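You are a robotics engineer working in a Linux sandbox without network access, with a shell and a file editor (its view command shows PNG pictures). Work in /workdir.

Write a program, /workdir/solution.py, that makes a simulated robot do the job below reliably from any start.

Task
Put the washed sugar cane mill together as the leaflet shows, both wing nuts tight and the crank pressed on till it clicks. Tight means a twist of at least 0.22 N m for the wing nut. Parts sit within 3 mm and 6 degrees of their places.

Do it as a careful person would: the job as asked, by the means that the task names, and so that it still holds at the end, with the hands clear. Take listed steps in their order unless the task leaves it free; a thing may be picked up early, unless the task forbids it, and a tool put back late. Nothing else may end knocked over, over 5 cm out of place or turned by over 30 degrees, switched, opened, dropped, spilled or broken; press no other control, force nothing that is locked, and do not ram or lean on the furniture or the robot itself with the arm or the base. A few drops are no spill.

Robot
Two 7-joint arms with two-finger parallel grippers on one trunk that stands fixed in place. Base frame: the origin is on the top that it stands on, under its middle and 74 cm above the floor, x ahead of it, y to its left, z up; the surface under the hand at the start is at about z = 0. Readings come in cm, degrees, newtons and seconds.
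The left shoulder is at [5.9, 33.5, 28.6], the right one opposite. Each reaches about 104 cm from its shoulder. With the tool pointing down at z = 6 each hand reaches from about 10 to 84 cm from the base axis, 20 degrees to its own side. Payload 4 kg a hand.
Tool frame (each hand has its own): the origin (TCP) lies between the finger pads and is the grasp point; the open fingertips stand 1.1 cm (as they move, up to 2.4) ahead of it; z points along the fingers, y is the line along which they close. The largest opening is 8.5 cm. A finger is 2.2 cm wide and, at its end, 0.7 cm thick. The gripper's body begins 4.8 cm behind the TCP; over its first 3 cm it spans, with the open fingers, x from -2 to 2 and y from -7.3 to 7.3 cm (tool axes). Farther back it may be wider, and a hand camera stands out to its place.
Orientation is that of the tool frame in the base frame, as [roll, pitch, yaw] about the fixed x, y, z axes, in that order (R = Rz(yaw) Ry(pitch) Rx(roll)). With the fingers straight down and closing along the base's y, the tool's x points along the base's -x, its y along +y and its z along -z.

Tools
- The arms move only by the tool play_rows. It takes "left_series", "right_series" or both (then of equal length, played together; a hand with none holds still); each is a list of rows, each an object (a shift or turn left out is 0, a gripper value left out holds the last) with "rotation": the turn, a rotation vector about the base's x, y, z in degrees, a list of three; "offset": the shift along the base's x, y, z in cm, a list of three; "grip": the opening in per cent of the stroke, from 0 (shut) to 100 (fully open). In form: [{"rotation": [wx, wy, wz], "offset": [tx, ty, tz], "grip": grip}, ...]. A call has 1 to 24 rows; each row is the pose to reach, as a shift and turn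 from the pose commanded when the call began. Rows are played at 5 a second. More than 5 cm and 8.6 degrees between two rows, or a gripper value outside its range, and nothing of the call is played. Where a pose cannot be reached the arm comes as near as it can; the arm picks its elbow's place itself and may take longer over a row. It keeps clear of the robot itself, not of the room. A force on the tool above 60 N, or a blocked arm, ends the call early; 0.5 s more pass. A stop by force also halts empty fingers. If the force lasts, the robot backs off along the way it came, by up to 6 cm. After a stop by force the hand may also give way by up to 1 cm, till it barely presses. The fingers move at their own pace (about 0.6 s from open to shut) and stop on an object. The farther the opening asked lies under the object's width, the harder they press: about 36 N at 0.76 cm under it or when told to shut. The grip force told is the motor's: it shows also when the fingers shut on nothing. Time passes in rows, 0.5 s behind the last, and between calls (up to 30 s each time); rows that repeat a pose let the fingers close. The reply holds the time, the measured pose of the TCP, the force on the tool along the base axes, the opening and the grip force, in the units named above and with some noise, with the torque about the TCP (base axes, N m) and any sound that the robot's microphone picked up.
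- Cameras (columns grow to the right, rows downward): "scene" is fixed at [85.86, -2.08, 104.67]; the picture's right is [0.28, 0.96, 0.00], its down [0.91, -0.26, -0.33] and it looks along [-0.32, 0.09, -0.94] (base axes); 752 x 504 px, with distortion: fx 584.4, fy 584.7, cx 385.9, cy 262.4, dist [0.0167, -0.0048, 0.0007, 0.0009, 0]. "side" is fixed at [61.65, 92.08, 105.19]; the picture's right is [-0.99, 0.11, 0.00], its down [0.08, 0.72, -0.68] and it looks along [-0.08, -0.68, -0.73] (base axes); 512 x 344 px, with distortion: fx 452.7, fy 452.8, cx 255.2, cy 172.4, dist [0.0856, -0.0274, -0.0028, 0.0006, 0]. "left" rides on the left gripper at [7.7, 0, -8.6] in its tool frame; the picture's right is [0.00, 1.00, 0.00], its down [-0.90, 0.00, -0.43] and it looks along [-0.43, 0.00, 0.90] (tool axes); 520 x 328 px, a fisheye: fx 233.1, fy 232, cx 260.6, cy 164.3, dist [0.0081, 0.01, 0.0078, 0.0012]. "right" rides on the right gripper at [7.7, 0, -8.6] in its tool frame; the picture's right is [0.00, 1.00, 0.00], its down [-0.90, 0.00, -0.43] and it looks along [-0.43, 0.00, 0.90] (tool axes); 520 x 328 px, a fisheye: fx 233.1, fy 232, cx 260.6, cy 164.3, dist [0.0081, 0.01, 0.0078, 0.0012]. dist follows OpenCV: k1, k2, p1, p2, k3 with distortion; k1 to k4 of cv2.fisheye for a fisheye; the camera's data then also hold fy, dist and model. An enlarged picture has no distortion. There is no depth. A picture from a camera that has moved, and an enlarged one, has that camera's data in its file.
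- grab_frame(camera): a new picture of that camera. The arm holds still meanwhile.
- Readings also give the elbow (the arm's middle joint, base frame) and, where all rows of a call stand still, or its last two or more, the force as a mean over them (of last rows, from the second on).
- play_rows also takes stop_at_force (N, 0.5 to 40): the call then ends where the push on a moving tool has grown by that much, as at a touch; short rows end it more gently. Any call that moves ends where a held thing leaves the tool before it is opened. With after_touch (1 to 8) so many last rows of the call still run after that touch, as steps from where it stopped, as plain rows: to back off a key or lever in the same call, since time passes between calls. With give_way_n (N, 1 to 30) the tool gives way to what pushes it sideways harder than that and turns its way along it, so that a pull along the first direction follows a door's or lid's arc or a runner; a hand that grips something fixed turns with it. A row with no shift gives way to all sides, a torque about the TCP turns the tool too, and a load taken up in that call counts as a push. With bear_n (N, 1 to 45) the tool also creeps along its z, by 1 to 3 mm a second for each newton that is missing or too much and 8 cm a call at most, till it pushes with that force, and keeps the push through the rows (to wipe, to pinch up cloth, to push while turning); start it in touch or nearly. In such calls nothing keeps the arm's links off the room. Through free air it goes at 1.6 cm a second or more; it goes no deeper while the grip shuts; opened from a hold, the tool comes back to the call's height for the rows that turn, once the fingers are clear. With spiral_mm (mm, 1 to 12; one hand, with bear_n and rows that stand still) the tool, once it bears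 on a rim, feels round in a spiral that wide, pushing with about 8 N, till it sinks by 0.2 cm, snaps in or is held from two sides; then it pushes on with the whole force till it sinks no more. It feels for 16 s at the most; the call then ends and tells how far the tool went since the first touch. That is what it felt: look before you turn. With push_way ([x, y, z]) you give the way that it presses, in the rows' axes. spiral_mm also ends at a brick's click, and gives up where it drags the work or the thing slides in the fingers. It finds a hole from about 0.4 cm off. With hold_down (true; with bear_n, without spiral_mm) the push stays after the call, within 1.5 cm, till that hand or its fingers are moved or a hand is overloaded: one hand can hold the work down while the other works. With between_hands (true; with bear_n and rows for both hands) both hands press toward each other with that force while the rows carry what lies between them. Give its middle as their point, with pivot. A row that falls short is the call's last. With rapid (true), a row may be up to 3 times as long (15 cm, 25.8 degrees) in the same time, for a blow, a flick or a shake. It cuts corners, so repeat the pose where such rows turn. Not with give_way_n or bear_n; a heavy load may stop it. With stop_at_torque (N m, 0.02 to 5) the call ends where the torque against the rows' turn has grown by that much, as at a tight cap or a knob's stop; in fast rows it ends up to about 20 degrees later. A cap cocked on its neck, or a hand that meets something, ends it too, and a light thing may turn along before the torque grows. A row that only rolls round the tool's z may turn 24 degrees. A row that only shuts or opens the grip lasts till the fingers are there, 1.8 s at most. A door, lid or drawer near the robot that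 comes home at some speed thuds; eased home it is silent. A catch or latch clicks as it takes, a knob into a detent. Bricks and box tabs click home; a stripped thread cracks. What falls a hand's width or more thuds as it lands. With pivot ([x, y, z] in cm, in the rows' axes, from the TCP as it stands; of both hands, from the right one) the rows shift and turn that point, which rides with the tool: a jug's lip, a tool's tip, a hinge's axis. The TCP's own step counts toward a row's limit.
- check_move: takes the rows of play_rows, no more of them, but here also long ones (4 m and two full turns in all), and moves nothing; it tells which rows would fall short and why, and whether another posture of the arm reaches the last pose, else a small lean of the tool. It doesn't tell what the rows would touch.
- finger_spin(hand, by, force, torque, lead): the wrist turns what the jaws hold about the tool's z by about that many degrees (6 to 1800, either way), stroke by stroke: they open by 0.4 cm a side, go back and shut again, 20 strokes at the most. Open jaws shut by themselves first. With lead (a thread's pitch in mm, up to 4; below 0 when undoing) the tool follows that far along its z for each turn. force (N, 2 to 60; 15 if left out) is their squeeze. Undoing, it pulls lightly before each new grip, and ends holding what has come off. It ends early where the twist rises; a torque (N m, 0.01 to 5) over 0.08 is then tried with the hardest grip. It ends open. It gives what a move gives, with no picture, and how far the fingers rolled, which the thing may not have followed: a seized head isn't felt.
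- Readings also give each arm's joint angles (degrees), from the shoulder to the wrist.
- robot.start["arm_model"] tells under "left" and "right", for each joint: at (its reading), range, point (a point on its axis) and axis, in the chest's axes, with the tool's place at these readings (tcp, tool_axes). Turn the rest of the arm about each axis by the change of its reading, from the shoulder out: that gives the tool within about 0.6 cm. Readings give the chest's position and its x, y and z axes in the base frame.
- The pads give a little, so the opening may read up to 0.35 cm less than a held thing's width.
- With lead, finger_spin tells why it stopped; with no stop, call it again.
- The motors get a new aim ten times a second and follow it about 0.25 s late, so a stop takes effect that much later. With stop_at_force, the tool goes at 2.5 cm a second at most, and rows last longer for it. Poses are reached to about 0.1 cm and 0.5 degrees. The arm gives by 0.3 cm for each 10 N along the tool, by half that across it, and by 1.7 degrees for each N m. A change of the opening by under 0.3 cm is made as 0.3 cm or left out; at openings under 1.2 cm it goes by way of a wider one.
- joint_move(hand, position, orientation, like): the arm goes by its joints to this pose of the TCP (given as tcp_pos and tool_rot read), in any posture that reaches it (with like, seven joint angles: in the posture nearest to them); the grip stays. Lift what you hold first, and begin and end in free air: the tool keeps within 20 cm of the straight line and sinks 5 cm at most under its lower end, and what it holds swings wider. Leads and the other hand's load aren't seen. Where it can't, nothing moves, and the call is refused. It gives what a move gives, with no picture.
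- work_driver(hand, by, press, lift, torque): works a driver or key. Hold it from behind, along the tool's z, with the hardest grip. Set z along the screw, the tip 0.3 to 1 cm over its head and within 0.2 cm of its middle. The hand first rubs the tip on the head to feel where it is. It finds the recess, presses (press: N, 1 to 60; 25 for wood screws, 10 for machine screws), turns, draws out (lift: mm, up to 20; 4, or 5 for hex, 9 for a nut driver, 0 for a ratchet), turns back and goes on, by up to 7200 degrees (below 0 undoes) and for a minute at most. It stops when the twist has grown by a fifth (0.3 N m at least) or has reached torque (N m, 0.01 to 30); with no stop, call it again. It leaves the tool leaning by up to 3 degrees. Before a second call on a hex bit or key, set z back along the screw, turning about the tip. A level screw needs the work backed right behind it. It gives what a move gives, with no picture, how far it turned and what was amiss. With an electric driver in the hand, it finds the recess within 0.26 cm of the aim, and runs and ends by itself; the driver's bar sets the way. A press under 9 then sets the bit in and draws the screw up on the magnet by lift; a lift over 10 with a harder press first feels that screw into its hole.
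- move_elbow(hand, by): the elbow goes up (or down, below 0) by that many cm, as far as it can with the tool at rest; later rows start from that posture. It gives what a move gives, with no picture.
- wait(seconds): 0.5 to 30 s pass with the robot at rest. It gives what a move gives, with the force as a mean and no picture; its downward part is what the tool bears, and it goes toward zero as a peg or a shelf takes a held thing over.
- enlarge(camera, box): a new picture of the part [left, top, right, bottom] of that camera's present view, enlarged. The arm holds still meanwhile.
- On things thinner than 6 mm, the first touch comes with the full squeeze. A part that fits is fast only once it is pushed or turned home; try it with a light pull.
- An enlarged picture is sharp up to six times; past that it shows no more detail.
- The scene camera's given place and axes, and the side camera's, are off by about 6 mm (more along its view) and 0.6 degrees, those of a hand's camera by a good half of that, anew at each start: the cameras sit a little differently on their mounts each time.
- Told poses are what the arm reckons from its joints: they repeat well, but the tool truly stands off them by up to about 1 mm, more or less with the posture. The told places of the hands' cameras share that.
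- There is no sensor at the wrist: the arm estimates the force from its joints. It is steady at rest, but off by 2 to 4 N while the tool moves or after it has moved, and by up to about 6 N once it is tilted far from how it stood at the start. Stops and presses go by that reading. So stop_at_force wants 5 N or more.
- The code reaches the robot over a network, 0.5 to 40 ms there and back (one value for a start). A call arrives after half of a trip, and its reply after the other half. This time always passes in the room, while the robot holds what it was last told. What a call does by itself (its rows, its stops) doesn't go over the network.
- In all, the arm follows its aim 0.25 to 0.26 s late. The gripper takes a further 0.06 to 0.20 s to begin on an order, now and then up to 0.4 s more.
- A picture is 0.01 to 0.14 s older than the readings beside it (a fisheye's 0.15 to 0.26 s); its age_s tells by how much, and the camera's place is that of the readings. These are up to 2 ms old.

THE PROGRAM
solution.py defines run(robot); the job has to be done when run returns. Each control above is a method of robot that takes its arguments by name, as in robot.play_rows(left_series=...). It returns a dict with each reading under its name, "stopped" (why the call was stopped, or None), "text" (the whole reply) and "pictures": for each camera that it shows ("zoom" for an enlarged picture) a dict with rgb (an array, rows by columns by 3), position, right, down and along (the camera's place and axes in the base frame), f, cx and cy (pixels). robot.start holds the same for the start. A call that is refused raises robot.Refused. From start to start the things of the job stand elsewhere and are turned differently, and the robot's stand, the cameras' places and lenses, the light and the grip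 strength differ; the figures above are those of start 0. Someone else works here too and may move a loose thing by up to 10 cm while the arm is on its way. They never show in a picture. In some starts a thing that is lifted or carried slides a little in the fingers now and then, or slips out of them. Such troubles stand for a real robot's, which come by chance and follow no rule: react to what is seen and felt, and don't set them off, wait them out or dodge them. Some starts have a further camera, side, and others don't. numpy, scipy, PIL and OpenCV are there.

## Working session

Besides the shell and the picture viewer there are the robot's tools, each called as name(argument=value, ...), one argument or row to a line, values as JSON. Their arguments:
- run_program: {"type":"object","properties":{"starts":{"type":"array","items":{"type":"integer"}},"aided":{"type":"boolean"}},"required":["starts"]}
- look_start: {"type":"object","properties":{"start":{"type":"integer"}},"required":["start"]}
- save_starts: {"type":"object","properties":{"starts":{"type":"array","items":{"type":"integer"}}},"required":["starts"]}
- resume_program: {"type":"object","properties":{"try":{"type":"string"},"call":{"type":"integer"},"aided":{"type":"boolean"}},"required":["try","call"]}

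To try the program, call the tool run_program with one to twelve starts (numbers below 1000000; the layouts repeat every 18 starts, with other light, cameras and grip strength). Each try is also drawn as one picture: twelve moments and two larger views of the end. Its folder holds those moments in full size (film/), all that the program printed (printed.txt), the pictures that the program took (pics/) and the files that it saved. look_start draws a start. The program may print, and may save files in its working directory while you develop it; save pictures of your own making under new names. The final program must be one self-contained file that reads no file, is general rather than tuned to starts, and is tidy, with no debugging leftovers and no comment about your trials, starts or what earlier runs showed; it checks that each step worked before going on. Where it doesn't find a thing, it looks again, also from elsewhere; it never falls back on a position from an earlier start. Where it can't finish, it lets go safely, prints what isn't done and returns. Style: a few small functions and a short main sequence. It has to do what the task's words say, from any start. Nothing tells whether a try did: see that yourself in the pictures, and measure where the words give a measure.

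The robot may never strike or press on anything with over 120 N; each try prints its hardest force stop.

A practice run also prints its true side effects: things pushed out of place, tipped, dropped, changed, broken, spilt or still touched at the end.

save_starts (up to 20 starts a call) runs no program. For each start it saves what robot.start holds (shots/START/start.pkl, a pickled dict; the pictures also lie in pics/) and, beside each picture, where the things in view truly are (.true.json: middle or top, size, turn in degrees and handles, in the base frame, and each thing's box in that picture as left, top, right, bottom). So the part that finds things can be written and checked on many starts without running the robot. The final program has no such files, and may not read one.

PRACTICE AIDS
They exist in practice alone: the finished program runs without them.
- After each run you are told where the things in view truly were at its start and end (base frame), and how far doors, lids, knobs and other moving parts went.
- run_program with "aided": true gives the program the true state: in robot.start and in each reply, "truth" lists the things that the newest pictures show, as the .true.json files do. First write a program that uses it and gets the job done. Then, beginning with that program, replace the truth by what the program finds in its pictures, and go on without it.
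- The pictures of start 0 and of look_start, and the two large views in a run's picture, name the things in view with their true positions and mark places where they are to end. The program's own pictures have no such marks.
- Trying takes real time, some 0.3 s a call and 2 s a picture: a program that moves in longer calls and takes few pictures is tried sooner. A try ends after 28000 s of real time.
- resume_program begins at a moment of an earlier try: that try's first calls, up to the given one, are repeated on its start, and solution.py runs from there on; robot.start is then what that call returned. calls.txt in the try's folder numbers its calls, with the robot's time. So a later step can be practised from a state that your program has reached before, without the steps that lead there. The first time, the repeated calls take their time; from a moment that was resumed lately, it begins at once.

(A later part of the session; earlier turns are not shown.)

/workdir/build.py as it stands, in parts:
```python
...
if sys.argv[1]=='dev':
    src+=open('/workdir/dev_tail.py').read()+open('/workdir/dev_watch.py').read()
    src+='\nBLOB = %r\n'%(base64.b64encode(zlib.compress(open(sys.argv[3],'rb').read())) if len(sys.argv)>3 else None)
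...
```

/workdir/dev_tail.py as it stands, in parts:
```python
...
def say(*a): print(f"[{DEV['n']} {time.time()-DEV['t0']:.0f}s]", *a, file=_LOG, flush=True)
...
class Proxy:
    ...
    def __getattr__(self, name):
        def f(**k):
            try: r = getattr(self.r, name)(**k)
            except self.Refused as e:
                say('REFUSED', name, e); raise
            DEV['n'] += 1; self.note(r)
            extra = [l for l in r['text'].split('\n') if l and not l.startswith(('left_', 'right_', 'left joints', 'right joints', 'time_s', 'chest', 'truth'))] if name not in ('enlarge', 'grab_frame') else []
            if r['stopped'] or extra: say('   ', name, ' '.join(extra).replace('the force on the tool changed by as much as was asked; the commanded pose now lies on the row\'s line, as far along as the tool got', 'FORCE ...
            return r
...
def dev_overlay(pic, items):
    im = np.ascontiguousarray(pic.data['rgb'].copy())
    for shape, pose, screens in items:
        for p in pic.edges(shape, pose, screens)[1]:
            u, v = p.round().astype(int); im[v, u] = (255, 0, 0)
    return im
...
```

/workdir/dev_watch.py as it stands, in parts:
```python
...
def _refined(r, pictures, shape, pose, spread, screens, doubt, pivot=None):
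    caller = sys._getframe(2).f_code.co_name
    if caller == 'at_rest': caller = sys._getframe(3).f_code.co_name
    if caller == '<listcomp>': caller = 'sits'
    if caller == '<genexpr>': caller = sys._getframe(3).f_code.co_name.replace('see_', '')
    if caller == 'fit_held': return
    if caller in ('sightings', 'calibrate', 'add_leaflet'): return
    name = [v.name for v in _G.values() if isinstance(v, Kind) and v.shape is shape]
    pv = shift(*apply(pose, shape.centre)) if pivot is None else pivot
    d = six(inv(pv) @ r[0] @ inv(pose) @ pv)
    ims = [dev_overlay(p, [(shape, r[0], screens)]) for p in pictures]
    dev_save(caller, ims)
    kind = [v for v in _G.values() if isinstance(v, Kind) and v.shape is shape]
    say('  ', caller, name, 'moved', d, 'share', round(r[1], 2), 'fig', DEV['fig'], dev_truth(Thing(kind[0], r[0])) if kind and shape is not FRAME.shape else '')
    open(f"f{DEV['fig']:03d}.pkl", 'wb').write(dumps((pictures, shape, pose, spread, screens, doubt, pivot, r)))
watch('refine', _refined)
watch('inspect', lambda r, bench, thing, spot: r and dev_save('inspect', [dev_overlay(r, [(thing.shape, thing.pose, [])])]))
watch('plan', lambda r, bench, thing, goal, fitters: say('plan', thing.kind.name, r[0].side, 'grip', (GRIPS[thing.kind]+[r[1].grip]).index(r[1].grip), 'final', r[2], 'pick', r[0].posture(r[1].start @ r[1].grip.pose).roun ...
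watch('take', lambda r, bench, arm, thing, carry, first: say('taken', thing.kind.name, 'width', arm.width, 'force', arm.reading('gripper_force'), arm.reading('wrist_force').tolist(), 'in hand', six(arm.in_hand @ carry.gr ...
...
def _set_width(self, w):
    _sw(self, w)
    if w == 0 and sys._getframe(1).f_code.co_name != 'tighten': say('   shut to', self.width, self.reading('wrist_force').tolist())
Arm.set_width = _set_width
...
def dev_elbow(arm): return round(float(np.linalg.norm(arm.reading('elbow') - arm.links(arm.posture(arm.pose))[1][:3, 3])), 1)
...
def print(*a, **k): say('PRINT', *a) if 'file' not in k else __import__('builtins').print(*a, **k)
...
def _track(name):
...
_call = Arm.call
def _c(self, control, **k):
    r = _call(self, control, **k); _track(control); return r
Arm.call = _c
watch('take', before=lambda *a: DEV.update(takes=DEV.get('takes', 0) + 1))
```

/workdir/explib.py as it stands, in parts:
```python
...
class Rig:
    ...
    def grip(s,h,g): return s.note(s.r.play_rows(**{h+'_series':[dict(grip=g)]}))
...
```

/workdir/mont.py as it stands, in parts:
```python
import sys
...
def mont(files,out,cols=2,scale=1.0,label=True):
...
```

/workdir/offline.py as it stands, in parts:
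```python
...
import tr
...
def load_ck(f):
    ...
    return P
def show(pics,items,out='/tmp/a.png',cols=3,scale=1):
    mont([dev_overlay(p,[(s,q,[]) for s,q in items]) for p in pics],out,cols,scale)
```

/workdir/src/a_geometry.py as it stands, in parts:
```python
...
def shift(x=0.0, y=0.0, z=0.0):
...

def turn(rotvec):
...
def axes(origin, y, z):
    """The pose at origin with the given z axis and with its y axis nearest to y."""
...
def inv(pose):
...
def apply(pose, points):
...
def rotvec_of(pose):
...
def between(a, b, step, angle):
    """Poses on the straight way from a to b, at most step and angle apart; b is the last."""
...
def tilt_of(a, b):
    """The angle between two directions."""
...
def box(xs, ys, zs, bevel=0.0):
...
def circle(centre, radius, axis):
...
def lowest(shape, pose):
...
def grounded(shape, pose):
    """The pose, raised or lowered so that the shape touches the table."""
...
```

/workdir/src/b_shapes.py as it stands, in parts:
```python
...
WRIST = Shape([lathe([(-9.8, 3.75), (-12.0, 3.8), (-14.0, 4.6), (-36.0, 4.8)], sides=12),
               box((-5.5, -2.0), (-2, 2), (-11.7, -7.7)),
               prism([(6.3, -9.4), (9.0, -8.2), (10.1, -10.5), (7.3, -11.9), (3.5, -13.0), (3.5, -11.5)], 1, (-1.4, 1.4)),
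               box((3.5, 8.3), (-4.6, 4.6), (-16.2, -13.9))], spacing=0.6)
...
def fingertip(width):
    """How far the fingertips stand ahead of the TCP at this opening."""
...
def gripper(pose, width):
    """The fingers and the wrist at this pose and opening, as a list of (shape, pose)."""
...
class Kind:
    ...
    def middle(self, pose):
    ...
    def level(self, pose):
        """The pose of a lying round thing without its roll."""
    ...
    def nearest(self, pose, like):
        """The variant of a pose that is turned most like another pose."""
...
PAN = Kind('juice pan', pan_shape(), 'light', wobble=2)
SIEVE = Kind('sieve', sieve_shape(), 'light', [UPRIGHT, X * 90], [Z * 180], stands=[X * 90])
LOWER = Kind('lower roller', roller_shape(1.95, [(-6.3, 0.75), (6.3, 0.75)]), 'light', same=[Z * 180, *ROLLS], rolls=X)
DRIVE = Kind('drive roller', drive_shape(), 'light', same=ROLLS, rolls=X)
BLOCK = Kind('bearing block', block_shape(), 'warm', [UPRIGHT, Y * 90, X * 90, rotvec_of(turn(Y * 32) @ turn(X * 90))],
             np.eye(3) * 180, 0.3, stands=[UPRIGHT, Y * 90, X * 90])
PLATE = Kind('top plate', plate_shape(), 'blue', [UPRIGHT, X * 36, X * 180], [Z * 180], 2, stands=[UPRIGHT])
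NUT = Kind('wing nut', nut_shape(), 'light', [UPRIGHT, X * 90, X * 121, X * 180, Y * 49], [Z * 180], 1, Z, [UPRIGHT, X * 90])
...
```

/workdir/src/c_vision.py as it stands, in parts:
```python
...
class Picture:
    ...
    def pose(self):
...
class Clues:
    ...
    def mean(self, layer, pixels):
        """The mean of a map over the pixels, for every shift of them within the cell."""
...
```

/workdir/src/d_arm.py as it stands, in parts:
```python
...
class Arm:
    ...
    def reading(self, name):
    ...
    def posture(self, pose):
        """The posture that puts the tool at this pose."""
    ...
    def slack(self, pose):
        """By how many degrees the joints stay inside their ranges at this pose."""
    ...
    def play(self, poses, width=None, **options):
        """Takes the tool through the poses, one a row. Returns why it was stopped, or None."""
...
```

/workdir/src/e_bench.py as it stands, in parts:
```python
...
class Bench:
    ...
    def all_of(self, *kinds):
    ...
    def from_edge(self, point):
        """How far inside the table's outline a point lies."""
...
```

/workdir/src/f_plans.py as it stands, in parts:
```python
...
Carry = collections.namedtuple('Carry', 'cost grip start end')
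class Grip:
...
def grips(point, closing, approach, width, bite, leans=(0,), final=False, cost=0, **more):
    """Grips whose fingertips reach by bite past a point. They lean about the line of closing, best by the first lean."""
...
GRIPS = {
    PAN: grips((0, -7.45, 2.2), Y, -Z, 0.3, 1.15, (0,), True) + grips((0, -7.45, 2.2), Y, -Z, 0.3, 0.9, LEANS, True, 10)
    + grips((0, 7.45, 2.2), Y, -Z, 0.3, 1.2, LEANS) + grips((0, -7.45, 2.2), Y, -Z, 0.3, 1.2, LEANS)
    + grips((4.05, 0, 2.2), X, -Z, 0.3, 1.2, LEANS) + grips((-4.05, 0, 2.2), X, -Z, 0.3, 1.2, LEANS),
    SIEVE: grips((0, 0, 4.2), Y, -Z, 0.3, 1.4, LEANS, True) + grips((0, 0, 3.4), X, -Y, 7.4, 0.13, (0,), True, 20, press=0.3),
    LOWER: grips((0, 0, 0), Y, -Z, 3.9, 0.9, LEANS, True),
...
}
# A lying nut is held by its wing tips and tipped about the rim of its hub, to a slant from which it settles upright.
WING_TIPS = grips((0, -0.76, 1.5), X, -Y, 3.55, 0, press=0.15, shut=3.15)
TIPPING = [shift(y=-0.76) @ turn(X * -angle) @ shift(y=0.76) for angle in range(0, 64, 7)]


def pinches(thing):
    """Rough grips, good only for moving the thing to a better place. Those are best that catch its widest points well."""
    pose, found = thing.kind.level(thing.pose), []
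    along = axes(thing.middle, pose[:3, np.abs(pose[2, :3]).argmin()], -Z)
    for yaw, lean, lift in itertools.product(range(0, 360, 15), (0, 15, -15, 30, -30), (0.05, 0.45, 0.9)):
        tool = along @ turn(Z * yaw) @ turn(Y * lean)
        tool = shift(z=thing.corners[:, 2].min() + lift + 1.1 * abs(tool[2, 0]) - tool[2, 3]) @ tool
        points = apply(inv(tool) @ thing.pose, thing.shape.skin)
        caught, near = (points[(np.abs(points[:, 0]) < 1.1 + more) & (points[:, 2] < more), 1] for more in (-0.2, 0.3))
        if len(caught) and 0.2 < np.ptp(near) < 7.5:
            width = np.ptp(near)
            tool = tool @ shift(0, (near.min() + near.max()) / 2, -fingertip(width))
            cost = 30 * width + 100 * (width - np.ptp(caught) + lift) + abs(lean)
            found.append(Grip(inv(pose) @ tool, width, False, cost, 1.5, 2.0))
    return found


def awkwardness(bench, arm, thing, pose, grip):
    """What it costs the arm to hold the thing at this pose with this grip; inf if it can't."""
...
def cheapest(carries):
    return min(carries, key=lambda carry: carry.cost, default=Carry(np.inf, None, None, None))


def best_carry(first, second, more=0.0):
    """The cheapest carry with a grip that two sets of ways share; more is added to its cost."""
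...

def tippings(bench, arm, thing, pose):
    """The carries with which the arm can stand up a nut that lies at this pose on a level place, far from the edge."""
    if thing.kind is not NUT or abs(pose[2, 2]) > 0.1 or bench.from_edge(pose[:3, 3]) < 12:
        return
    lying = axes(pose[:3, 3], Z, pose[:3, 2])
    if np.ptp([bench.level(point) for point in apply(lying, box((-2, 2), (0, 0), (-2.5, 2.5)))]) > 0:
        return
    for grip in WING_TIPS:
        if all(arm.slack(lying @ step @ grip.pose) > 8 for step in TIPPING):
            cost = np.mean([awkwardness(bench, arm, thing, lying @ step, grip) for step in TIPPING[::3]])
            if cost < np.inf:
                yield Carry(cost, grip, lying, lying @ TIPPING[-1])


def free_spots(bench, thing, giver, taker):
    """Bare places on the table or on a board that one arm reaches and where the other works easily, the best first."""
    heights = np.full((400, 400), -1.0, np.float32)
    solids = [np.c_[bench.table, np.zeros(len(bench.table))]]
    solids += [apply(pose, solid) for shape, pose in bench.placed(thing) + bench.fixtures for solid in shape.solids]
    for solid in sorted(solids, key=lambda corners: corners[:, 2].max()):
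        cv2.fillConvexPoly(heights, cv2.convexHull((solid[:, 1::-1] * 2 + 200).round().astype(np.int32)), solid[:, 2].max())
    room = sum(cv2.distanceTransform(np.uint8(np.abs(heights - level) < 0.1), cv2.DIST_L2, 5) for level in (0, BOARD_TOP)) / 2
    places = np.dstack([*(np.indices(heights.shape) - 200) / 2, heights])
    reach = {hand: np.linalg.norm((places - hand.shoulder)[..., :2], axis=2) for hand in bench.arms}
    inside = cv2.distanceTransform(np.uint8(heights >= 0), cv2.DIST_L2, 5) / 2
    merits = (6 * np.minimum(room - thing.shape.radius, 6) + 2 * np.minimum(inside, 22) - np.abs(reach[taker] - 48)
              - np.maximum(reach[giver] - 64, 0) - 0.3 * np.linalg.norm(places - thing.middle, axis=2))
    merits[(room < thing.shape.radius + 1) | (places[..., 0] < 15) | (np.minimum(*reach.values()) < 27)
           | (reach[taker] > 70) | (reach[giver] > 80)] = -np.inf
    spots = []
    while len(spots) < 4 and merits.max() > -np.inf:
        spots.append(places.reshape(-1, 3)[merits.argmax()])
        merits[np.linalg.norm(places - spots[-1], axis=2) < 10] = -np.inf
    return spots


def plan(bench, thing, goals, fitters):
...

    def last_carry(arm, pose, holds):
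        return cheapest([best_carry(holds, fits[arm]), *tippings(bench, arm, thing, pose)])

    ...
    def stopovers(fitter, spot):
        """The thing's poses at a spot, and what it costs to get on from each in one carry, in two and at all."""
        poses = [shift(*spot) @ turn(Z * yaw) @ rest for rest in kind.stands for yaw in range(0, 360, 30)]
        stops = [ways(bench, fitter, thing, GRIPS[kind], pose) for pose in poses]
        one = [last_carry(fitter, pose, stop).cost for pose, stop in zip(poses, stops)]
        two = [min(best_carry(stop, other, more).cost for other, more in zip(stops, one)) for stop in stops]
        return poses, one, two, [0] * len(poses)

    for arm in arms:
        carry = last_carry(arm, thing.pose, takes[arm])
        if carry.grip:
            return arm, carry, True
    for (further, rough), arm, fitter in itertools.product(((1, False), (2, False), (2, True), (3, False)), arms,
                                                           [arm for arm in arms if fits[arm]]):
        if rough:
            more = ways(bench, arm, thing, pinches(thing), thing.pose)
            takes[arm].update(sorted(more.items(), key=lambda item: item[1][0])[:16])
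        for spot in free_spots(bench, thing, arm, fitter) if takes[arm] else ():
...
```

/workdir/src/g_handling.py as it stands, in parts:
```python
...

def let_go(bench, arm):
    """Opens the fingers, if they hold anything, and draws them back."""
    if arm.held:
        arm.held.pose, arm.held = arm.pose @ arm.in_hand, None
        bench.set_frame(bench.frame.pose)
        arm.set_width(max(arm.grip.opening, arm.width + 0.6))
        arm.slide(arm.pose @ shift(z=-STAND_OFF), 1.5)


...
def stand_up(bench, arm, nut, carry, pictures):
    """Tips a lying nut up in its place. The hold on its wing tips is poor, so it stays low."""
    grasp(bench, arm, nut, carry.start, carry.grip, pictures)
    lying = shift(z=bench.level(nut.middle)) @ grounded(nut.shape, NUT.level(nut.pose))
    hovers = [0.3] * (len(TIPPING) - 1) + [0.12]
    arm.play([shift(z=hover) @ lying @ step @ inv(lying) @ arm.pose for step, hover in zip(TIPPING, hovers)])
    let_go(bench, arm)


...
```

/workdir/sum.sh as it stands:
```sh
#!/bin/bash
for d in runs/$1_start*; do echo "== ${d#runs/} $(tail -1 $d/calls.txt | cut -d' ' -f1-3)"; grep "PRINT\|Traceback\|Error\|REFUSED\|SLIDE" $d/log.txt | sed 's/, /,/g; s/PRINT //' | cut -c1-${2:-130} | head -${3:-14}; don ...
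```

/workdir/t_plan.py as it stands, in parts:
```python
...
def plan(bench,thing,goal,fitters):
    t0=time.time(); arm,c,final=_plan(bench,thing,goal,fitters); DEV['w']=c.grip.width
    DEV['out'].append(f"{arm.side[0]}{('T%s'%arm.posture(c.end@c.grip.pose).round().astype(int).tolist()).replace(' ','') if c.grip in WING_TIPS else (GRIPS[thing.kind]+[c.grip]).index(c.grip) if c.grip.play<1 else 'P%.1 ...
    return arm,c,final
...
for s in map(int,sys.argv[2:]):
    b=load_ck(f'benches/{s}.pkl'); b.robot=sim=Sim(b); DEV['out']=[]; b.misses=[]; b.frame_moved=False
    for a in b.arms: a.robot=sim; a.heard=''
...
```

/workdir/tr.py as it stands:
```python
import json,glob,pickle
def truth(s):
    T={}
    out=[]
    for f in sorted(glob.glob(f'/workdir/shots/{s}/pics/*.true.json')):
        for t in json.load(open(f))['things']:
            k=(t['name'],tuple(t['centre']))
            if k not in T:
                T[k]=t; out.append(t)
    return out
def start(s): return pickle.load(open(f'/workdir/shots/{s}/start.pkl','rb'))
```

```bash
cd /workdir && python3 - <<'E'
import tr,pickle
s=tr.start(0)
print(s['arm_model']['left']['range'], s['arm_model']['left']['at'])
E
```

```text
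[[-175.0, 175.0], [-126.0, 126.0], [-175.0, 175.0], [2.0, 145.0], [-175.0, 175.0], [-117.0, 117.0], [-175.0, 175.0]] [-7.13, 12.98, -36.13, 86.04, 7.64, 83.47, 150.81]
```

```bash
cd /workdir && cat > /tmp/feas.py <<'E'
exec(open('/workdir/offline.py').read())
b=load_ck('benches/0.pkl'); arm=b.right
for lean in (0,10,20):
  G=grips((0, -0.76, 1.5), X, -Y, 3.55, 0,(lean,))+grips((0, -0.76, 1.5), X, -Y, 3.55, 0,(-lean,))
  print('lean',lean)
  for reach in range(30,85,6):
    row=[]
    for yaw in range(0,181,10):
        p=arm.shoulder*[1,1,0]+[reach,0,0.76]
        lying=shift(*p)@turn(Z*yaw)@turn(X*90)
        best=-99
        for g in G:
            if (lying@TIPPING[-1]@g.pose)[2,0]<0: continue
            best=max(best,min(arm.slack(lying@s@g.pose) for s in TIPPING))
        row.append(best)
    print(reach,' '.join('%3d'%v if v>-10 else '  .' for v in row))
print([ (lying@TIPPING[-1]@g.pose)[:3,2].round(2) for g in G])
E
python3 /tmp/feas.py
```

```text
lean 0
30   .   .   .   .   .   .   .   .   .   .   .   .   .   .   .   .   .   .   .
36  -4  -9   .   .   .   .   .   .   .   .   .   .   .   .   .   .   .  -9  -4
42   2  -1  -8   .   .   .   .   .   .   .   .   .   .   .   .   .  -8  -1   2
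48  10   5   0  -8   .   .   .   .   .   .   .   .   .   .   .  -8   0   5  10
54  18  14   8   0  -8   .   .   .   .   .   .   .   .   .  -8   0   8  14  18
60  19  23  17  10   1  -8   .   .   .   .   .   .   .  -8   1  10  17  23  19
66  -9  18  24  20  11   1  -7   .   .   .   .   .  -7   1  11  20  24  18  -9
72   .   .  -4  -6  -9   .   .   .   .   .   .   .   .   .  -9  -6  -4   .   .
78   .   .   .   .   .   .   .   .   .   .   .   .   .   .   .   .   .   .   .
84   .   .   .   .   .   .   .   .   .   .   .   .   .   .   .   .   .   .   .
lean 10
30  -9   .   .   .   .   .   .   .   .   .   .   .   .   .   .   .   .   .  -9
36  -1  -6   .   .   .   .   .   .   .   .   .   .   .   .   .   .   .  -6  -1
42   5   1  -3   .   .   .   .   .   .   .   .   .   .   .   .   .  -3   1   5
48  13  10   5  -1   .   .   .   .   .   .   .   .   .   .   .  -1   5  10  13
54  21  18  14   8   0  -9   .   .   .   .   .   .   .  -9   0   8  14  18  21
60  26  27  24  18  10   1  -7   .   .   .   .   .  -7   1  10  18  24  27  26
66   6  24  19  15   8   2  -2  -8   .   .   .  -8  -2   2   8  15  19  24   6
72   .   .   9  13  15   4  -5   .   .   .   .   .  -5   4  15  13   9   .   .
78   .   .   .   .   .   .   .   .   .   .   .   .   .   .   .   .   .   .   .
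84   .   .   .   .   .   .   .   .   .   .   .   .   .   .   .   .   .   .   .
lean 20
30  -5   .   .   .   .   .   .   .   .   .   .   .   .   .   .   .   .   .  -5
36   2  -1  -7   .   .   .   .   .   .   .   .   .   .   .   .   .  -7  -1   2
42  10   7   3  -3   .   .   .   .   .   .   .   .   .   .   .  -3   3   7  10
48  17  16  13   8   0  -9   .   .   .   .   .   .   .  -9   0   8  13  16  17
54  25  25  23  19  12   4  -5   .   .   .   .   .  -5   4  12  19  23  25  25
60  32  33  32  25  18  11   5  -1   .   .   .  -1   5  11  18  25  32  33  32
66  15  16  10  12   1  -8   .   .   .   .   .   .   .  -8   1  12  10  16  15
72   .   .   1  11  11   0  -9   .   .   .   .   .  -9   0  11  11   1   .   .
78   .   .   .   .   0   9  -1  -9   .   .   .  -9  -1   9   0   .   .   .   .
84   .   .   .   .   .   .   .   .   .   .   .   .   .   .   .   .   .   .   .
[array([ 0.  ,  0.68, -0.73]), array([ 0.  ,  0.68, -0.73]), array([ 0.  ,  0.99, -0.12]), array([ 0.  ,  0.99, -0.12])]
```

```bash
cd /workdir && cat > /tmp/feas.py <<'E'
exec(open('/workdir/offline.py').read())
b=load_ck('benches/0.pkl'); arm=b.right
print('yaw',' '.join('%3d'%y for y in range(-90,91,10)))
for lean in (0,12,24):
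  G=grips((0, -0.76, 1.5), X, -Y, 3.55, 0,(lean,))+grips((0, -0.76, 1.5), X, -Y, 3.55, 0,(-lean,))
  print('lean',lean)
  for reach in range(30,85,6):
    row=[]
    for yaw in range(-90,91,10):
        p=arm.shoulder*[1,1,0]+[reach,0,0.76]
        lying=shift(*p)@turn(Z*yaw)@turn(X*90)
        best=-99
        for g in G:
            end=lying@TIPPING[-1]@g.pose
            if lowest(WRIST,end)<0.5: continue
            best=max(best,min(arm.slack(lying@s@g.pose) for s in TIPPING))
        row.append(best)
    print(reach,' ',' '.join('%3d'%v if v>-10 else '  .' for v in row))
E
python3 /tmp/feas.py
```

```text
yaw -90 -80 -70 -60 -50 -40 -30 -20 -10   0  10  20  30  40  50  60  70  80  90
lean 0
30     .   .   .  -8  -6  -5  -5  -5  -7   .   .   .   .   .   .   .   .   .   .
36     .   .  -8  -5  -2   0   0   0  -1  -4  -9   .   .   .   .   .   .   .   .
42     .   .   .  -6   0   4   6   6   5   2  -1  -8   .   .   .   .   .   .   .
48     .   .   .   .   .  -6   3  13  12  10   5   0  -8   .   .   .   .   .   .
54     .   .   .   .   .   .   .   3  15  18  14   8   0  -8   .   .   .   .   .
60     .   .   .   .   .   .   .   .   1  19  23  17  10   1  -8   .   .   .   .
66     .   .   .   .   .   .   .   .   .  -9  18  24  20  11   1  -7   .   .   .
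72     .   .   .   .   .   .   .   .   .   .   .  -4  -6  -9   .   .   .   .   .
78     .   .   .   .   .   .   .   .   .   .   .   .   .   .   .   .   .   .   .
84     .   .   .   .   .   .   .   .   .   .   .   .   .   .   .   .   .   .   .
lean 12
30     .   .   .  -9  -7  -5  -4  -2   0   0   0   0  -2  -7   .   .   .   .   .
36     .  -9  -8  -6  -3   0   2   4   6   7   7   5   3   0  -5   .   .   .   .
42    -9  -8  -5  -2   0   4   8  11  14  15  14  12   9   5   1  -4   .   .   .
48     .   .   .  -4   2  10  14  18  21  22  21  19  14  10   5   0  -3   .   .
54     .   .   .   .   .  -8   6  17  27  30  29  25  20  14   8   3  -2   .   .
60     .   .   .   .   .   .   .  -6  17  27  32  33  26  19  12   5   0   .   .
66     .   .   .   .   .   .   .   .   .   8  22  16  10   3  -5   .   .   .   .
72     .   .   .   .   .   .   .   .   .   .   .   .   .   .   .   .   .   .   .
78     .   .   .   .   .   .   .   .   .   .   .   .   .   .   .   .   .   .   .
84     .   .   .   .   .   .   .   .   .   .   .   .   .   .   .   .   .   .   .
lean 24
30     .   .   .   .   .  -6  -2  -1   0   1   0   0  -1  -7   .   .   .   .   .
36     .   .  -8  -6  -3   0   2   5   7   8   7   6   3   0  -5   .   .   .   .
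42     .   .  -6  -3   0   4   8  12  14  15  14  12   9   5   1  -2  -6   .   .
48     .  -8  -4   0   4   9  14  18  22  23  22  19  15  10   5   1  -4   .   .
54     .   .   .   0   7  14  20  25  29  31  29  26  21  15   8   2  -2   .   .
60     .   .   .   .   .   .   0  16  28  34  36  28  19  10   0   .   .   .   .
66     .   .   .   .   .   .   .   .  -1  18  12  -3   .   .   .   .   .   .   .
72     .   .   .   .   .   .   .   .   .   .   .   .   .   .   .   .   .   .   .
78     .   .   .   .   .   .   .   .   .   .   .   .   .   .   .   .   .   .   .
84     .   .   .   .   .   .   .   .   .   .   .   .   .   .   .   .   .   .   .
```

```bash
cd /workdir && cat > /tmp/edit.py <<'E'
def sub(f,a,b):
    s=open(f).read(); assert s.count(a)==1,(f,a,s.count(a)); open(f,'w').write(s.replace(a,b))
def between_(f,a,b,new):
    s=open(f).read(); i=s.index(a); j=s.index(b,i); open(f,'w').write(s[:i]+new+s[j:])
E
python3 - <<'E'
exec(open('/tmp/edit.py').read())
f='src/f_plans.py'
sub(f,'''        if all(arm.slack(lying @ step @ grip.pose) > 8 for step in TIPPING):
            cost = np.mean([awkwardness(bench, arm, thing, lying @ step, grip) for step in TIPPING[::3]])
            if cost < np.inf:
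                yield Carry(cost, grip, lying, lying @ TIPPING[-1])
''','''        if all(arm.slack(lying @ step @ grip.pose) > 3 for step in TIPPING):
            cost = np.mean([awkwardness(bench, arm, thing, lying @ step, grip) for step in TIPPING[::3]])
            if cost < np.inf:
                yield Carry(cost, grip, lying, lying @ TIPPING[-1])
''')
sub(f,'for rest in kind.stands for yaw in range(0, 360, 30)]\n        stops','for rest in kind.stands for yaw in range(0, 360, 20)]\n        stops')
f='dev_watch.py'
sub(f,"'grip', (GRIPS[thing.kind]+[r[1].grip]).index(r[1].grip), 'final'","'grip', 99 if r[1].grip in WING_TIPS else (GRIPS[thing.kind]+[r[1].grip]).index(r[1].grip), 'final'")
sub(f,"if w == 0 and","if w in (0, 3.15) and")
sub(f,"[dev_overlay(r, [(thing.shape, thing.pose, [])])]))","[dev_overlay(p, [(thing.shape, thing.pose, [])]) for p in r]))")
sub(f,"if caller == 'at_rest':","if caller in ('at_rest', 'leaning'):")
sub(f,"    r = _call(self, control, **k); _track(control); return r","""    r = _call(self, control, **k); _track(control)
    e = dev_elbow(self)
    if e > 12: say('ELBOW', self.side, e, sys._getframe(3).f_code.co_name, self.posture(self.pose).round().tolist(), self.reading('joint angles').round().tolist())
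    return r""")
f='dev_tail.py'
sub(f,"'time_s', 'chest', 'truth'))]","'time_s', 'chest', 'truth', 'hardest press', 'stops so far'))]")
sub('sum.sh','REFUSED','REFUSED\\|leant')
E
grep -h "hardest press\|stops so far\|out of reach" runs/037_start66/log.txt | cut -c1-260 | sort | uniq -c | sort -rn | head -4; grep -h leant runs/037_start71/log.txt | head -2 | cut -c1-400
(python3 t_plan.py NUT 0 1 2 3 4 5 6 7 8 > /tmp/p1.txt 2>&1 &  python3 t_plan.py NUT 9 10 11 12 13 14 15 16 17 > /tmp/p2.txt 2>&1; wait); cat /tmp/p1.txt /tmp/p2.txt | cut -c1-330
```

```text
      1 [783 1083s]     move_elbow left hand out of reach, approached as far as the arm can: row 1
      1 [772 1075s]     move_elbow left hand out of reach, approached as far as the arm can: row 1
      1 [756 1059s]     move_elbow left hand out of reach, approached as far as the arm can: row 1
      1 [748 1046s]     move_elbow left hand out of reach, approached as far as the arm can: row 1
[79 282s]     play_rows the right upper arm leant on something, up to 40 N hardest press of base, trunk or arm so far: 40 N
[80 283s]     play_rows the right upper arm leant on something, up to 40 N hardest press of base, trunk or arm so far: 40 N
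0 yaw 117 | nut l7@44,-18d52(135 8s) rT[-8,71,75,37,90,-158](49) r1(48) | nut r3@54,-38d74(85 5s) rT[21,75,62,-42,94,149](47) r0(39) rows 558 slack (5, 'right', [-7.0, 71.0, 76.0, 37.0, 89.0, -158.0])
1 yaw 69 | nut l1(42) | nut rP1.7@52,-38d12(320) r1(41) rows 344 slack (15, 'right', [-11.0, 1.0, 125.0, 4.0, 32.0, -7.0])
2 yaw 128 | nut r2@39,9d25(209 3s) lT[-10,72,71,-35,93,157](80) l0(63) | nut lP2.0@39,7d34(655 3s) l2@39,9d1(262) lT[-10,72,71,-35,93,157](80) l1(62) rows 622 slack (5, 'left', [-18.0, 39.0, 135.0, 31.0, 35.0, 6.0])
3 yaw 165 | nut r4@60,-22d60(106 6s) rT[-19,69,78,60,77,-148](38) r0(36) | nut lP1.5@16,-4d38(337) l0(53) rows 527 slack (9, 'right', [72.0, 69.0, 31.0, 3.0, 91.0, 15.0])
4 yaw 102 | nut l2@41,8d36(95) lT[-10,75,64,-35,97,154](47) l0(61) | nut l2@41,8d28(98) lT[-10,75,64,-35,97,154](47) l1(63) rows 513 slack (6, 'left', [-37.0, 38.0, 109.0, -0.0, 33.0, -157.0])
5 yaw 99 | nut l3@51,43d10(72) lT[41,72,70,-42,91,152](42) l0(40) | nut l2@50,53d7(67) lT[-2,75,61,42,95,-149](40) l1(39) rows 440 slack (11, 'left', [41.0, 72.0, 70.0, -42.0, 90.0, 152.0])
6 yaw 127 | nut lP1.5@28,-5d30(295 5s) r0(54) | nut r6@59,-23d71(147 7s) rT[-20,69,78,59,77,-149](38) r0(36) rows 512 slack (4, 'left', [-61.0, 33.0, 69.0, 2.0, 108.0, 3.0])
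7 yaw 73 | nut l3@38,7d33(101) lT[-12,72,71,-36,92,157](61) l0(62) | nut l3@38,7d42(99) lT[-12,72,71,-36,92,157](61) l0(65) rows 506 slack (4, 'left', [-39.0, 18.0, 95.0, 0.0, 66.0, -159.0])
8 yaw 97 | nut l3@42,-13d63(65 4s) lT[-24,72,69,-61,79,142](36) r0(47) | nut l3@42,-13d69(60 4s) lT[-24,72,69,-61,79,142](36) r0(47) rows 667 slack (11, 'right', [14.0, -2.0, 129.0, -5.0, 30.0, 11.0])
9 yaw 140 | nut r2@39,7d25(150 5s) r2@39,7d0(130 5s) r2@39,7d0(130 4s) r2@39,7d0(130 4s) r2@39,7d0(130 4s) r2@39,7d0(130 5s) r2@39,7d0(130 4s) r2@39,7d0(130 4s) !!! the wing nut does not come to sit in its place @[38.  6.  1.] | nut r2@39,7d27(129 4s) r2@39,7d0(130 4s) r2@39,7d0(130 4s) r2@39,7d0(130 4s) r2@39,7d0(130 4s) r2@39,
10 yaw 126 | nut r2@41,8d19(116 9s) lT[-3,68,84,-46,81,158](47) l1(43) | nut r7@53,-41d83(111 6s) rT[18,73,67,-44,90,150](45) r0(37) rows 565 slack (5, 'left', [-3.0, 68.0, 84.0, -46.0, 81.0, 158.0])
11 yaw 125 | nut rP3.1@58,-21d70(335 13s) r3@59,-21d0(60) rT[43,70,74,-57,80,147](39) r0(36) | nut rP2.2@59,-21d59(267 14s) rT[43,70,74,-57,80,147](39) r0(36) rows 584 slack (8, 'right', [27.0, 28.0, 117.0, -47.0, 22.0, 84.0])
12 yaw 154 | nut r5@38,7d24(135 3s) lT[-12,72,73,-36,91,157](66) l0(61) | nut r6@60,-22d64(113 8s) rT[-18,69,78,60,77,-148](38) r0(36) rows 580 slack (6, 'left', [-12.0, 71.0, 73.0, -37.0, 91.0, 157.0])
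13 yaw 110 | nut r4@59,-21d59(107 7s) rT[-18,69,80,61,76,-149](38) r0(36) | nut rP2.2@59,-21d69(309 14s) rT[-14,78,53,48,95,-140](39) r0(36) rows 538 slack (8, 'left', [14.0, 17.0, 132.0, -1.0, 51.0, -1.0])
14 yaw 112 | nut lP2.2@45,40d9(460 6s) l3@42,14d26(116 4s) !!! the left arm has no free way @[46. 38.  1.] | nut l0(41) rows 303 slack (9, 'left', [26.0, 19.0, 127.0, 15.0, 23.0, 122.0])
15 yaw 152 | nut r2@39,6d29(103 4s) lT[-6,67,89,-49,78,160](51) l0(47) | nut rP3.6@32,-4d47(539 11s) r0(60) rows 564 slack (3, 'left', [-6.0, 67.0, 89.0, -49.0, 78.0, 160.0])
16 yaw 109 | nut l2@51,-19d67(71 7s) rT[-14,70,77,48,84,-152](41) r0(38) | nut l7@53,43d3(127 5s) lT[45,66,88,-56,76,156](42) l1(38) rows 516 slack (6, 'left', [11.0, 37.0, 108.0, 8.0, 24.0, 157.0])
17 yaw 126 | nut r2@53,-44d80(87 9s) rT[-40,74,64,43,92,-149](40) r0(37) | nut rP3.1@53,-44d75(302 14s) rT[-46,68,86,56,76,-156](43) r0(37) rows 582 slack (7, 'right', [-46.0, 67.0, 87.0, 56.0, 76.0, -156.0])
```

```bash
cd /workdir && python3 - <<'E'
exec(open('/tmp/edit.py').read())
f='src/f_plans.py'
between_(f,"# A lying nut is held","\n\ndef pinches",'''# A lying nut is held by its wing tips and tipped about the rim of its hub, to a slant from which it settles upright.
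WING_TIPS = (grips((0, -0.76, 1.5), X, -Y, 3.55, 0, press=0.15, shut=3.15)
             + grips((0, -0.4, 1.35), X, -Y, 3.55, 0, (19,), cost=30, press=0.15, shut=3.15))
TIPPING = [shift(y=-0.76) @ turn(X * -angle) @ shift(y=0.76) for angle in range(0, 64, 7)]
''')
between_(f,"def tippings","def free_spots",'''def tipping(start, end):
    """The poses of a lying nut that is turned on the spot and then tipped to its end pose."""
    turned = end @ inv(TIPPING[-1])
    return between(start, turned, 1, 8)[:-1] + [turned @ step for step in TIPPING]


def tippings(bench, arm, thing, pose, yaws):
    """The carries with which the arm can stand up a nut that lies at this pose on a level place, far from the edge."""
    if thing.kind is not NUT or abs(pose[2, 2]) > 0.1 or bench.from_edge(pose[:3, 3]) < 9:
        return
    lying = axes(pose[:3, 3], Z, pose[:3, 2])
    if np.ptp([bench.level(point) for point in apply(lying, box((-2, 2), (0, 0), (-2, 2.5)))]) > 0:
        return
    for grip, yaw in itertools.product(WING_TIPS, yaws):
        end = lying @ turn(Y * yaw) @ TIPPING[-1]
        way = tipping(lying, end)[::-1]
        if lowest(WRIST, end @ grip.pose) > 1.5 and all(arm.slack(step @ grip.pose) > 3 for step in way):
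            cost = max(awkwardness(bench, arm, thing, step, grip) for step in (*way[::4], lying))
            yield Carry(cost + 0.1 * abs(yaw), grip, lying, end)


''')
sub(f,'''    return min(carries, key=lambda carry: carry.cost, default=Carry(np.inf, None, None, None))''',
'''    return min([Carry(np.inf, None, None, None), *carries], key=lambda carry: carry.cost)''')
sub(f,'''    def last_carry(arm, pose, holds):
        return cheapest([best_carry(holds, fits[arm]), *tippings(bench, arm, thing, pose)])''','''    def last_carry(arm, pose, holds, yaws=(0,)):
        return cheapest([best_carry(holds, fits[arm]), *tippings(bench, arm, thing, pose, yaws)])''')
sub(f,"last_carry(arm, thing.pose, takes[arm])","last_carry(arm, thing.pose, takes[arm], range(-160, 161, 20))")
sub(f,"- 0.3 * np.linalg.norm(places - thing.middle, axis=2))","- (1 if thing.kind is NUT else 0.3) * np.linalg.norm(places - thing.middle, axis=2))")
sub(f,'for rest in kind.stands for yaw in range(0, 360, 20)]\n        stops','for rest in kind.stands for yaw in range(0, 360, 30)]\n        stops')
f='src/g_handling.py'
between_(f,"    lying = shift(z=bench.level(nut.middle))","    let_go(bench, arm)\n\n\ndef put_aside",'''    lying = shift(z=bench.level(nut.middle)) @ grounded(nut.shape, NUT.nearest(nut.pose, carry.start))
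    way = [step @ inv(lying) @ arm.pose for step in tipping(lying, lying @ inv(carry.start) @ carry.end)]
    arm.play([shift(z=0.35) @ pose for pose in (arm.pose, *way[:-1])] + [shift(z=0.12) @ way[-1]])
''')
E
cat > /tmp/g.py <<'E'
exec(open('/workdir/offline.py').read())
lying=shift(z=0.76)@turn(X*90)
for g in WING_TIPS:
    t=lying@g.pose
    tips=apply(g.pose,[[x,0,fingertip(3.55)] for x in (-1.1,1.1)])
    print(tips.round(2).tolist(), tilt_of(t[:3,2],-Z).round(), tilt_of((lying@TIPPING[-1]@g.pose)[:3,2],-Z).round(), round(lowest(*gripper(t,3.55)[0]),2), [round(lowest(*p),2) for p in gripper(lying@TIPPING[-1]@g.pose,3.55)])
E
python3 /tmp/g.py
```

```text
[[0.0, -0.76, 0.4], [0.0, -0.76, 2.6]] 0.0 63.0 -0.01 [np.float64(0.35), np.float64(0.99)]
[[0.0, -0.76, 2.6], [0.0, -0.76, 0.4]] 0.0 63.0 -0.01 [np.float64(0.35), np.float64(-1.91)]
[[0.0, -0.04, 0.31], [0.0, -0.76, 2.39]] 19.0 44.0 -0.0 [np.float64(0.6), np.float64(4.76)]
[[0.0, -0.76, 2.39], [0.0, -0.04, 0.31]] 19.0 44.0 -0.0 [np.float64(0.6), np.float64(2.68)]
```

```bash
cd /workdir && python3 - <<'E'
exec(open('/tmp/edit.py').read())
sub('src/f_plans.py',"if lowest(WRIST, end @ grip.pose) > 1.5 and all(","if lowest(WRIST, end @ grip.pose) > 0 and all(")
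sub('t_plan.py',"('T%s'%arm.posture(c.end@c.grip.pose).round().astype(int).tolist()).replace(' ','')","'T%d/%.0f'%(WING_TIPS.index(c.grip),rotvec_of(inv(c.start)@c.end@inv(TIPPING[-1]))[1])")
E
(python3 t_plan.py NUT 0 1 2 3 4 5 6 7 8 > /tmp/p1.txt 2>&1 &  python3 t_plan.py NUT 9 10 11 12 13 14 15 16 17 > /tmp/p2.txt 2>&1; wait); cat /tmp/p1.txt /tmp/p2.txt | sed 's/ slack (\([0-9-]*\),.*/ s\1/' | cut -c1-260
```

```text
0 yaw 117 | nut r3@31,11d21(120 7s) lT3/0(82) l0(60) | nut r3@31,11d20(129) lT3/0(82) l1(63) rows 582 s6
1 yaw 69 | nut l1(42) | nut rP1.7@50,-29d9(325) r0(43) rows 343 s15
2 yaw 128 | nut r2@39,9d25(286) lT0/-0(141) l0(63) | nut lP2.0@39,7d33(734) l2@39,9d1(333) lT0/0(141) l0(62) rows 628 s5
3 yaw 165 | nut r4@34,1d28(248) r2@38,9d9(126 4s) rT3/20(84) l0(48) | nut lP1.5@16,-4d37(333) r0(60) rows 614 s3
4 yaw 102 | nut l2@53,45d6(92) lT0/0(67) l0(38) | nut l3@50,35d7(99) lT3/-0(68) l1(42) rows 433 s7
5 yaw 99 | nut l2@52,40d8(96) lT3/0(69) l0(39) | nut lT0/-60(65) l1(38) rows 405 s6
6 yaw 127 | nut lP1.5@28,-5d30(296 4s) r0(55) | nut r6@29,9d29(182 3s) lT3/0(82) l0(54) rows 539 s6
7 yaw 73 | nut lT2/-80(82) l0(36) | nut lT0/60(64) l0(36) rows 351 s9
8 yaw 97 | nut l3@45,51d5(105) lT3/-0(68) l0(42) | nut l3@45,51d11(99) lT3/-0(68) l1(41) rows 443 s11
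9 yaw 140 | nut r2@39,7d25(222 3s) lT0/20(94) l0(43) | nut r2@39,7d27(201) lT0/20(94) l0(44) rows 596 s3
10 yaw 126 | nut r2@41,8d20(148 7s) lT0/20(76) l1(47) | nut r6@31,10d28(154 3s) lT3/-0(75) l0(52) rows 588 s6
11 yaw 125 | nut lP2.2@29,10d30(429 5s) r2@28,11d1(107) lT3/20(110) l0(55) | nut lP3.6@38,8d24(642 4s) l0(167) rows 544 s5
12 yaw 154 | nut r3@32,-1d29(161) lT3/20(93) r0(49) | nut r6@32,-1d34(197) lT3/20(93) r0(50) rows 692 s5
13 yaw 110 | nut r4@30,-4d32(223 8s) rT3/-60(92) r1(65) | nut lP3.6@45,10d35(464 4s) l0(42) rows 502 s3
14 yaw 112 | nut lP2.2@50,50d7(461) lT0/-120(77) l0(40) | nut l0(42) rows 423 s6
15 yaw 152 | nut r2@32,-2d34(161) lT3/20(89) r0(52) | nut lP2.2@33,-3d45(449) lT3/80(182) r0(57) rows 716 s6
16 yaw 109 | nut l3@50,19d29(121) lT2/-0(89) l0(42) | nut lT3/-40(79) l1(38) rows 406 s7
17 yaw 126 | nut l7@32,12d21(156 4s) lT3/0(78) l0(52) | nut lP2.2@44,11d25(421 5s) l2@45,13d2(129 3s) lT0/20(72) l0(42) rows 503 s5
```

```bash
cd /workdir && cat > /tmp/why.py <<'E'
exec(open('/workdir/offline.py').read())
import matplotlib
E
cat > /tmp/why.py <<'E'
exec(open('/workdir/offline.py').read())
ims=[]
for s in range(18):
    b=load_ck(f'benches/{s}.pkl'); b.misses=[]
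    im=np.full((300,420,3),255,np.uint8)
    P=lambda p:(np.c_[210-p[:,1]*2.6, 270-p[:,0]*2.6]).round().astype(np.int32)
    cv2.polylines(im,[P(b.table[:,:2].reshape(-1,2))],True,(0,160,0))
    for t in b.things:
        if t.kind in (PAN,SIEVE,LOWER,BLOCK,DRIVE,PLATE): continue
        cv2.polylines(im,[cv2.convexHull(P(t.corners))],True,(255,0,0) if t.kind is NUT else (0,0,0),1+(t.kind is NUT))
    for a in b.arms:
        c=tuple(P(a.shoulder[None])[0].tolist()); cv2.circle(im,c,13,(0,0,255)); cv2.circle(im,c,int(40*2.6),(200,200,255)); cv2.circle(im,c,int(68*2.6),(200,200,255))
    cv2.putText(im,str(s),(5,20),0,0.7,(0,0,0),2); ims.append(im)
    print(s,[(t.middle[:2].round().tolist(),round(t.pose[2,2],2),round(b.from_edge(t.middle)),[round(np.linalg.norm((t.middle-a.shoulder)[:2])) for a in b.arms]) for t in b.all_of(NUT)])
mont(ims,'/tmp/a.png',4,1)
E
python3 /tmp/why.py | sed 's/np.float64//g'
```

```text
0 [([31.0, 31.0], (0.0), 9, [25, 69]), ([25.0, 29.0], (-0.0), 14, [20, 65])]
1 [([57.0, 34.0], (1.0), 15, [51, 85]), ([58.0, -28.0], (0.66), 14, [80, 53])]
2 [([26.0, 30.0], (0.01), 13, [21, 66]), ([25.0, 37.0], (-0.0), 9, [19, 73])]
3 [([24.0, 27.0], (0.0), 17, [19, 63]), ([24.0, 32.0], (1.0), 13, [18, 68])]
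4 [([57.0, 41.0], (0.01), 14, [52, 90]), ([55.0, 32.0], (0.0), 17, [49, 81])]
5 [([59.0, 38.0], (0.01), 14, [53, 88]), ([55.0, 50.0], (0.01), 15, [52, 97])]
6 [([23.0, 25.0], (1.0), 18, [19, 60]), ([22.0, 37.0], (-0.01), 10, [16, 72])]
7 [([62.0, 30.0], (-0.0), 11, [56, 84]), ([60.0, 41.0], (-0.0), 12, [55, 92])]
8 [([48.0, 49.0], (0.0), 18, [45, 92]), ([55.0, 53.0], (-0.01), 11, [53, 99])]
9 [([24.0, 27.0], (0.0), 16, [19, 63]), ([28.0, 31.0], (0.0), 11, [22, 68])]
10 [([29.0, 24.0], (0.0), 14, [25, 62]), ([22.0, 35.0], (-0.0), 11, [16, 70])]
11 [([23.0, 39.0], (-0.0), 9, [18, 74]), ([26.0, 28.0], (-0.0), 15, [20, 64])]
12 [([29.0, 28.0], (-0.0), 12, [23, 65]), ([24.0, 32.0], (-0.0), 13, [18, 67])]
13 [([24.0, 28.0], (0.0), 16, [19, 63]), ([21.0, 36.0], (0.0), 11, [16, 71])]
14 [([54.0, 43.0], (0.03), 13, [49, 90]), ([52.0, 39.0], (1.0), 15, [47, 85])]
15 [([27.0, 31.0], (-0.0), 11, [21, 67]), ([20.0, 40.0], (-0.0), 8, [16, 74])]
16 [([55.0, 49.0], (0.0), 13, [51, 95]), ([55.0, 44.0], (0.0), 18, [50, 91])]
17 [([30.0, 32.0], (-0.0), 8, [25, 69]), ([25.0, 25.0], (-0.0), 17, [20, 61])]
```

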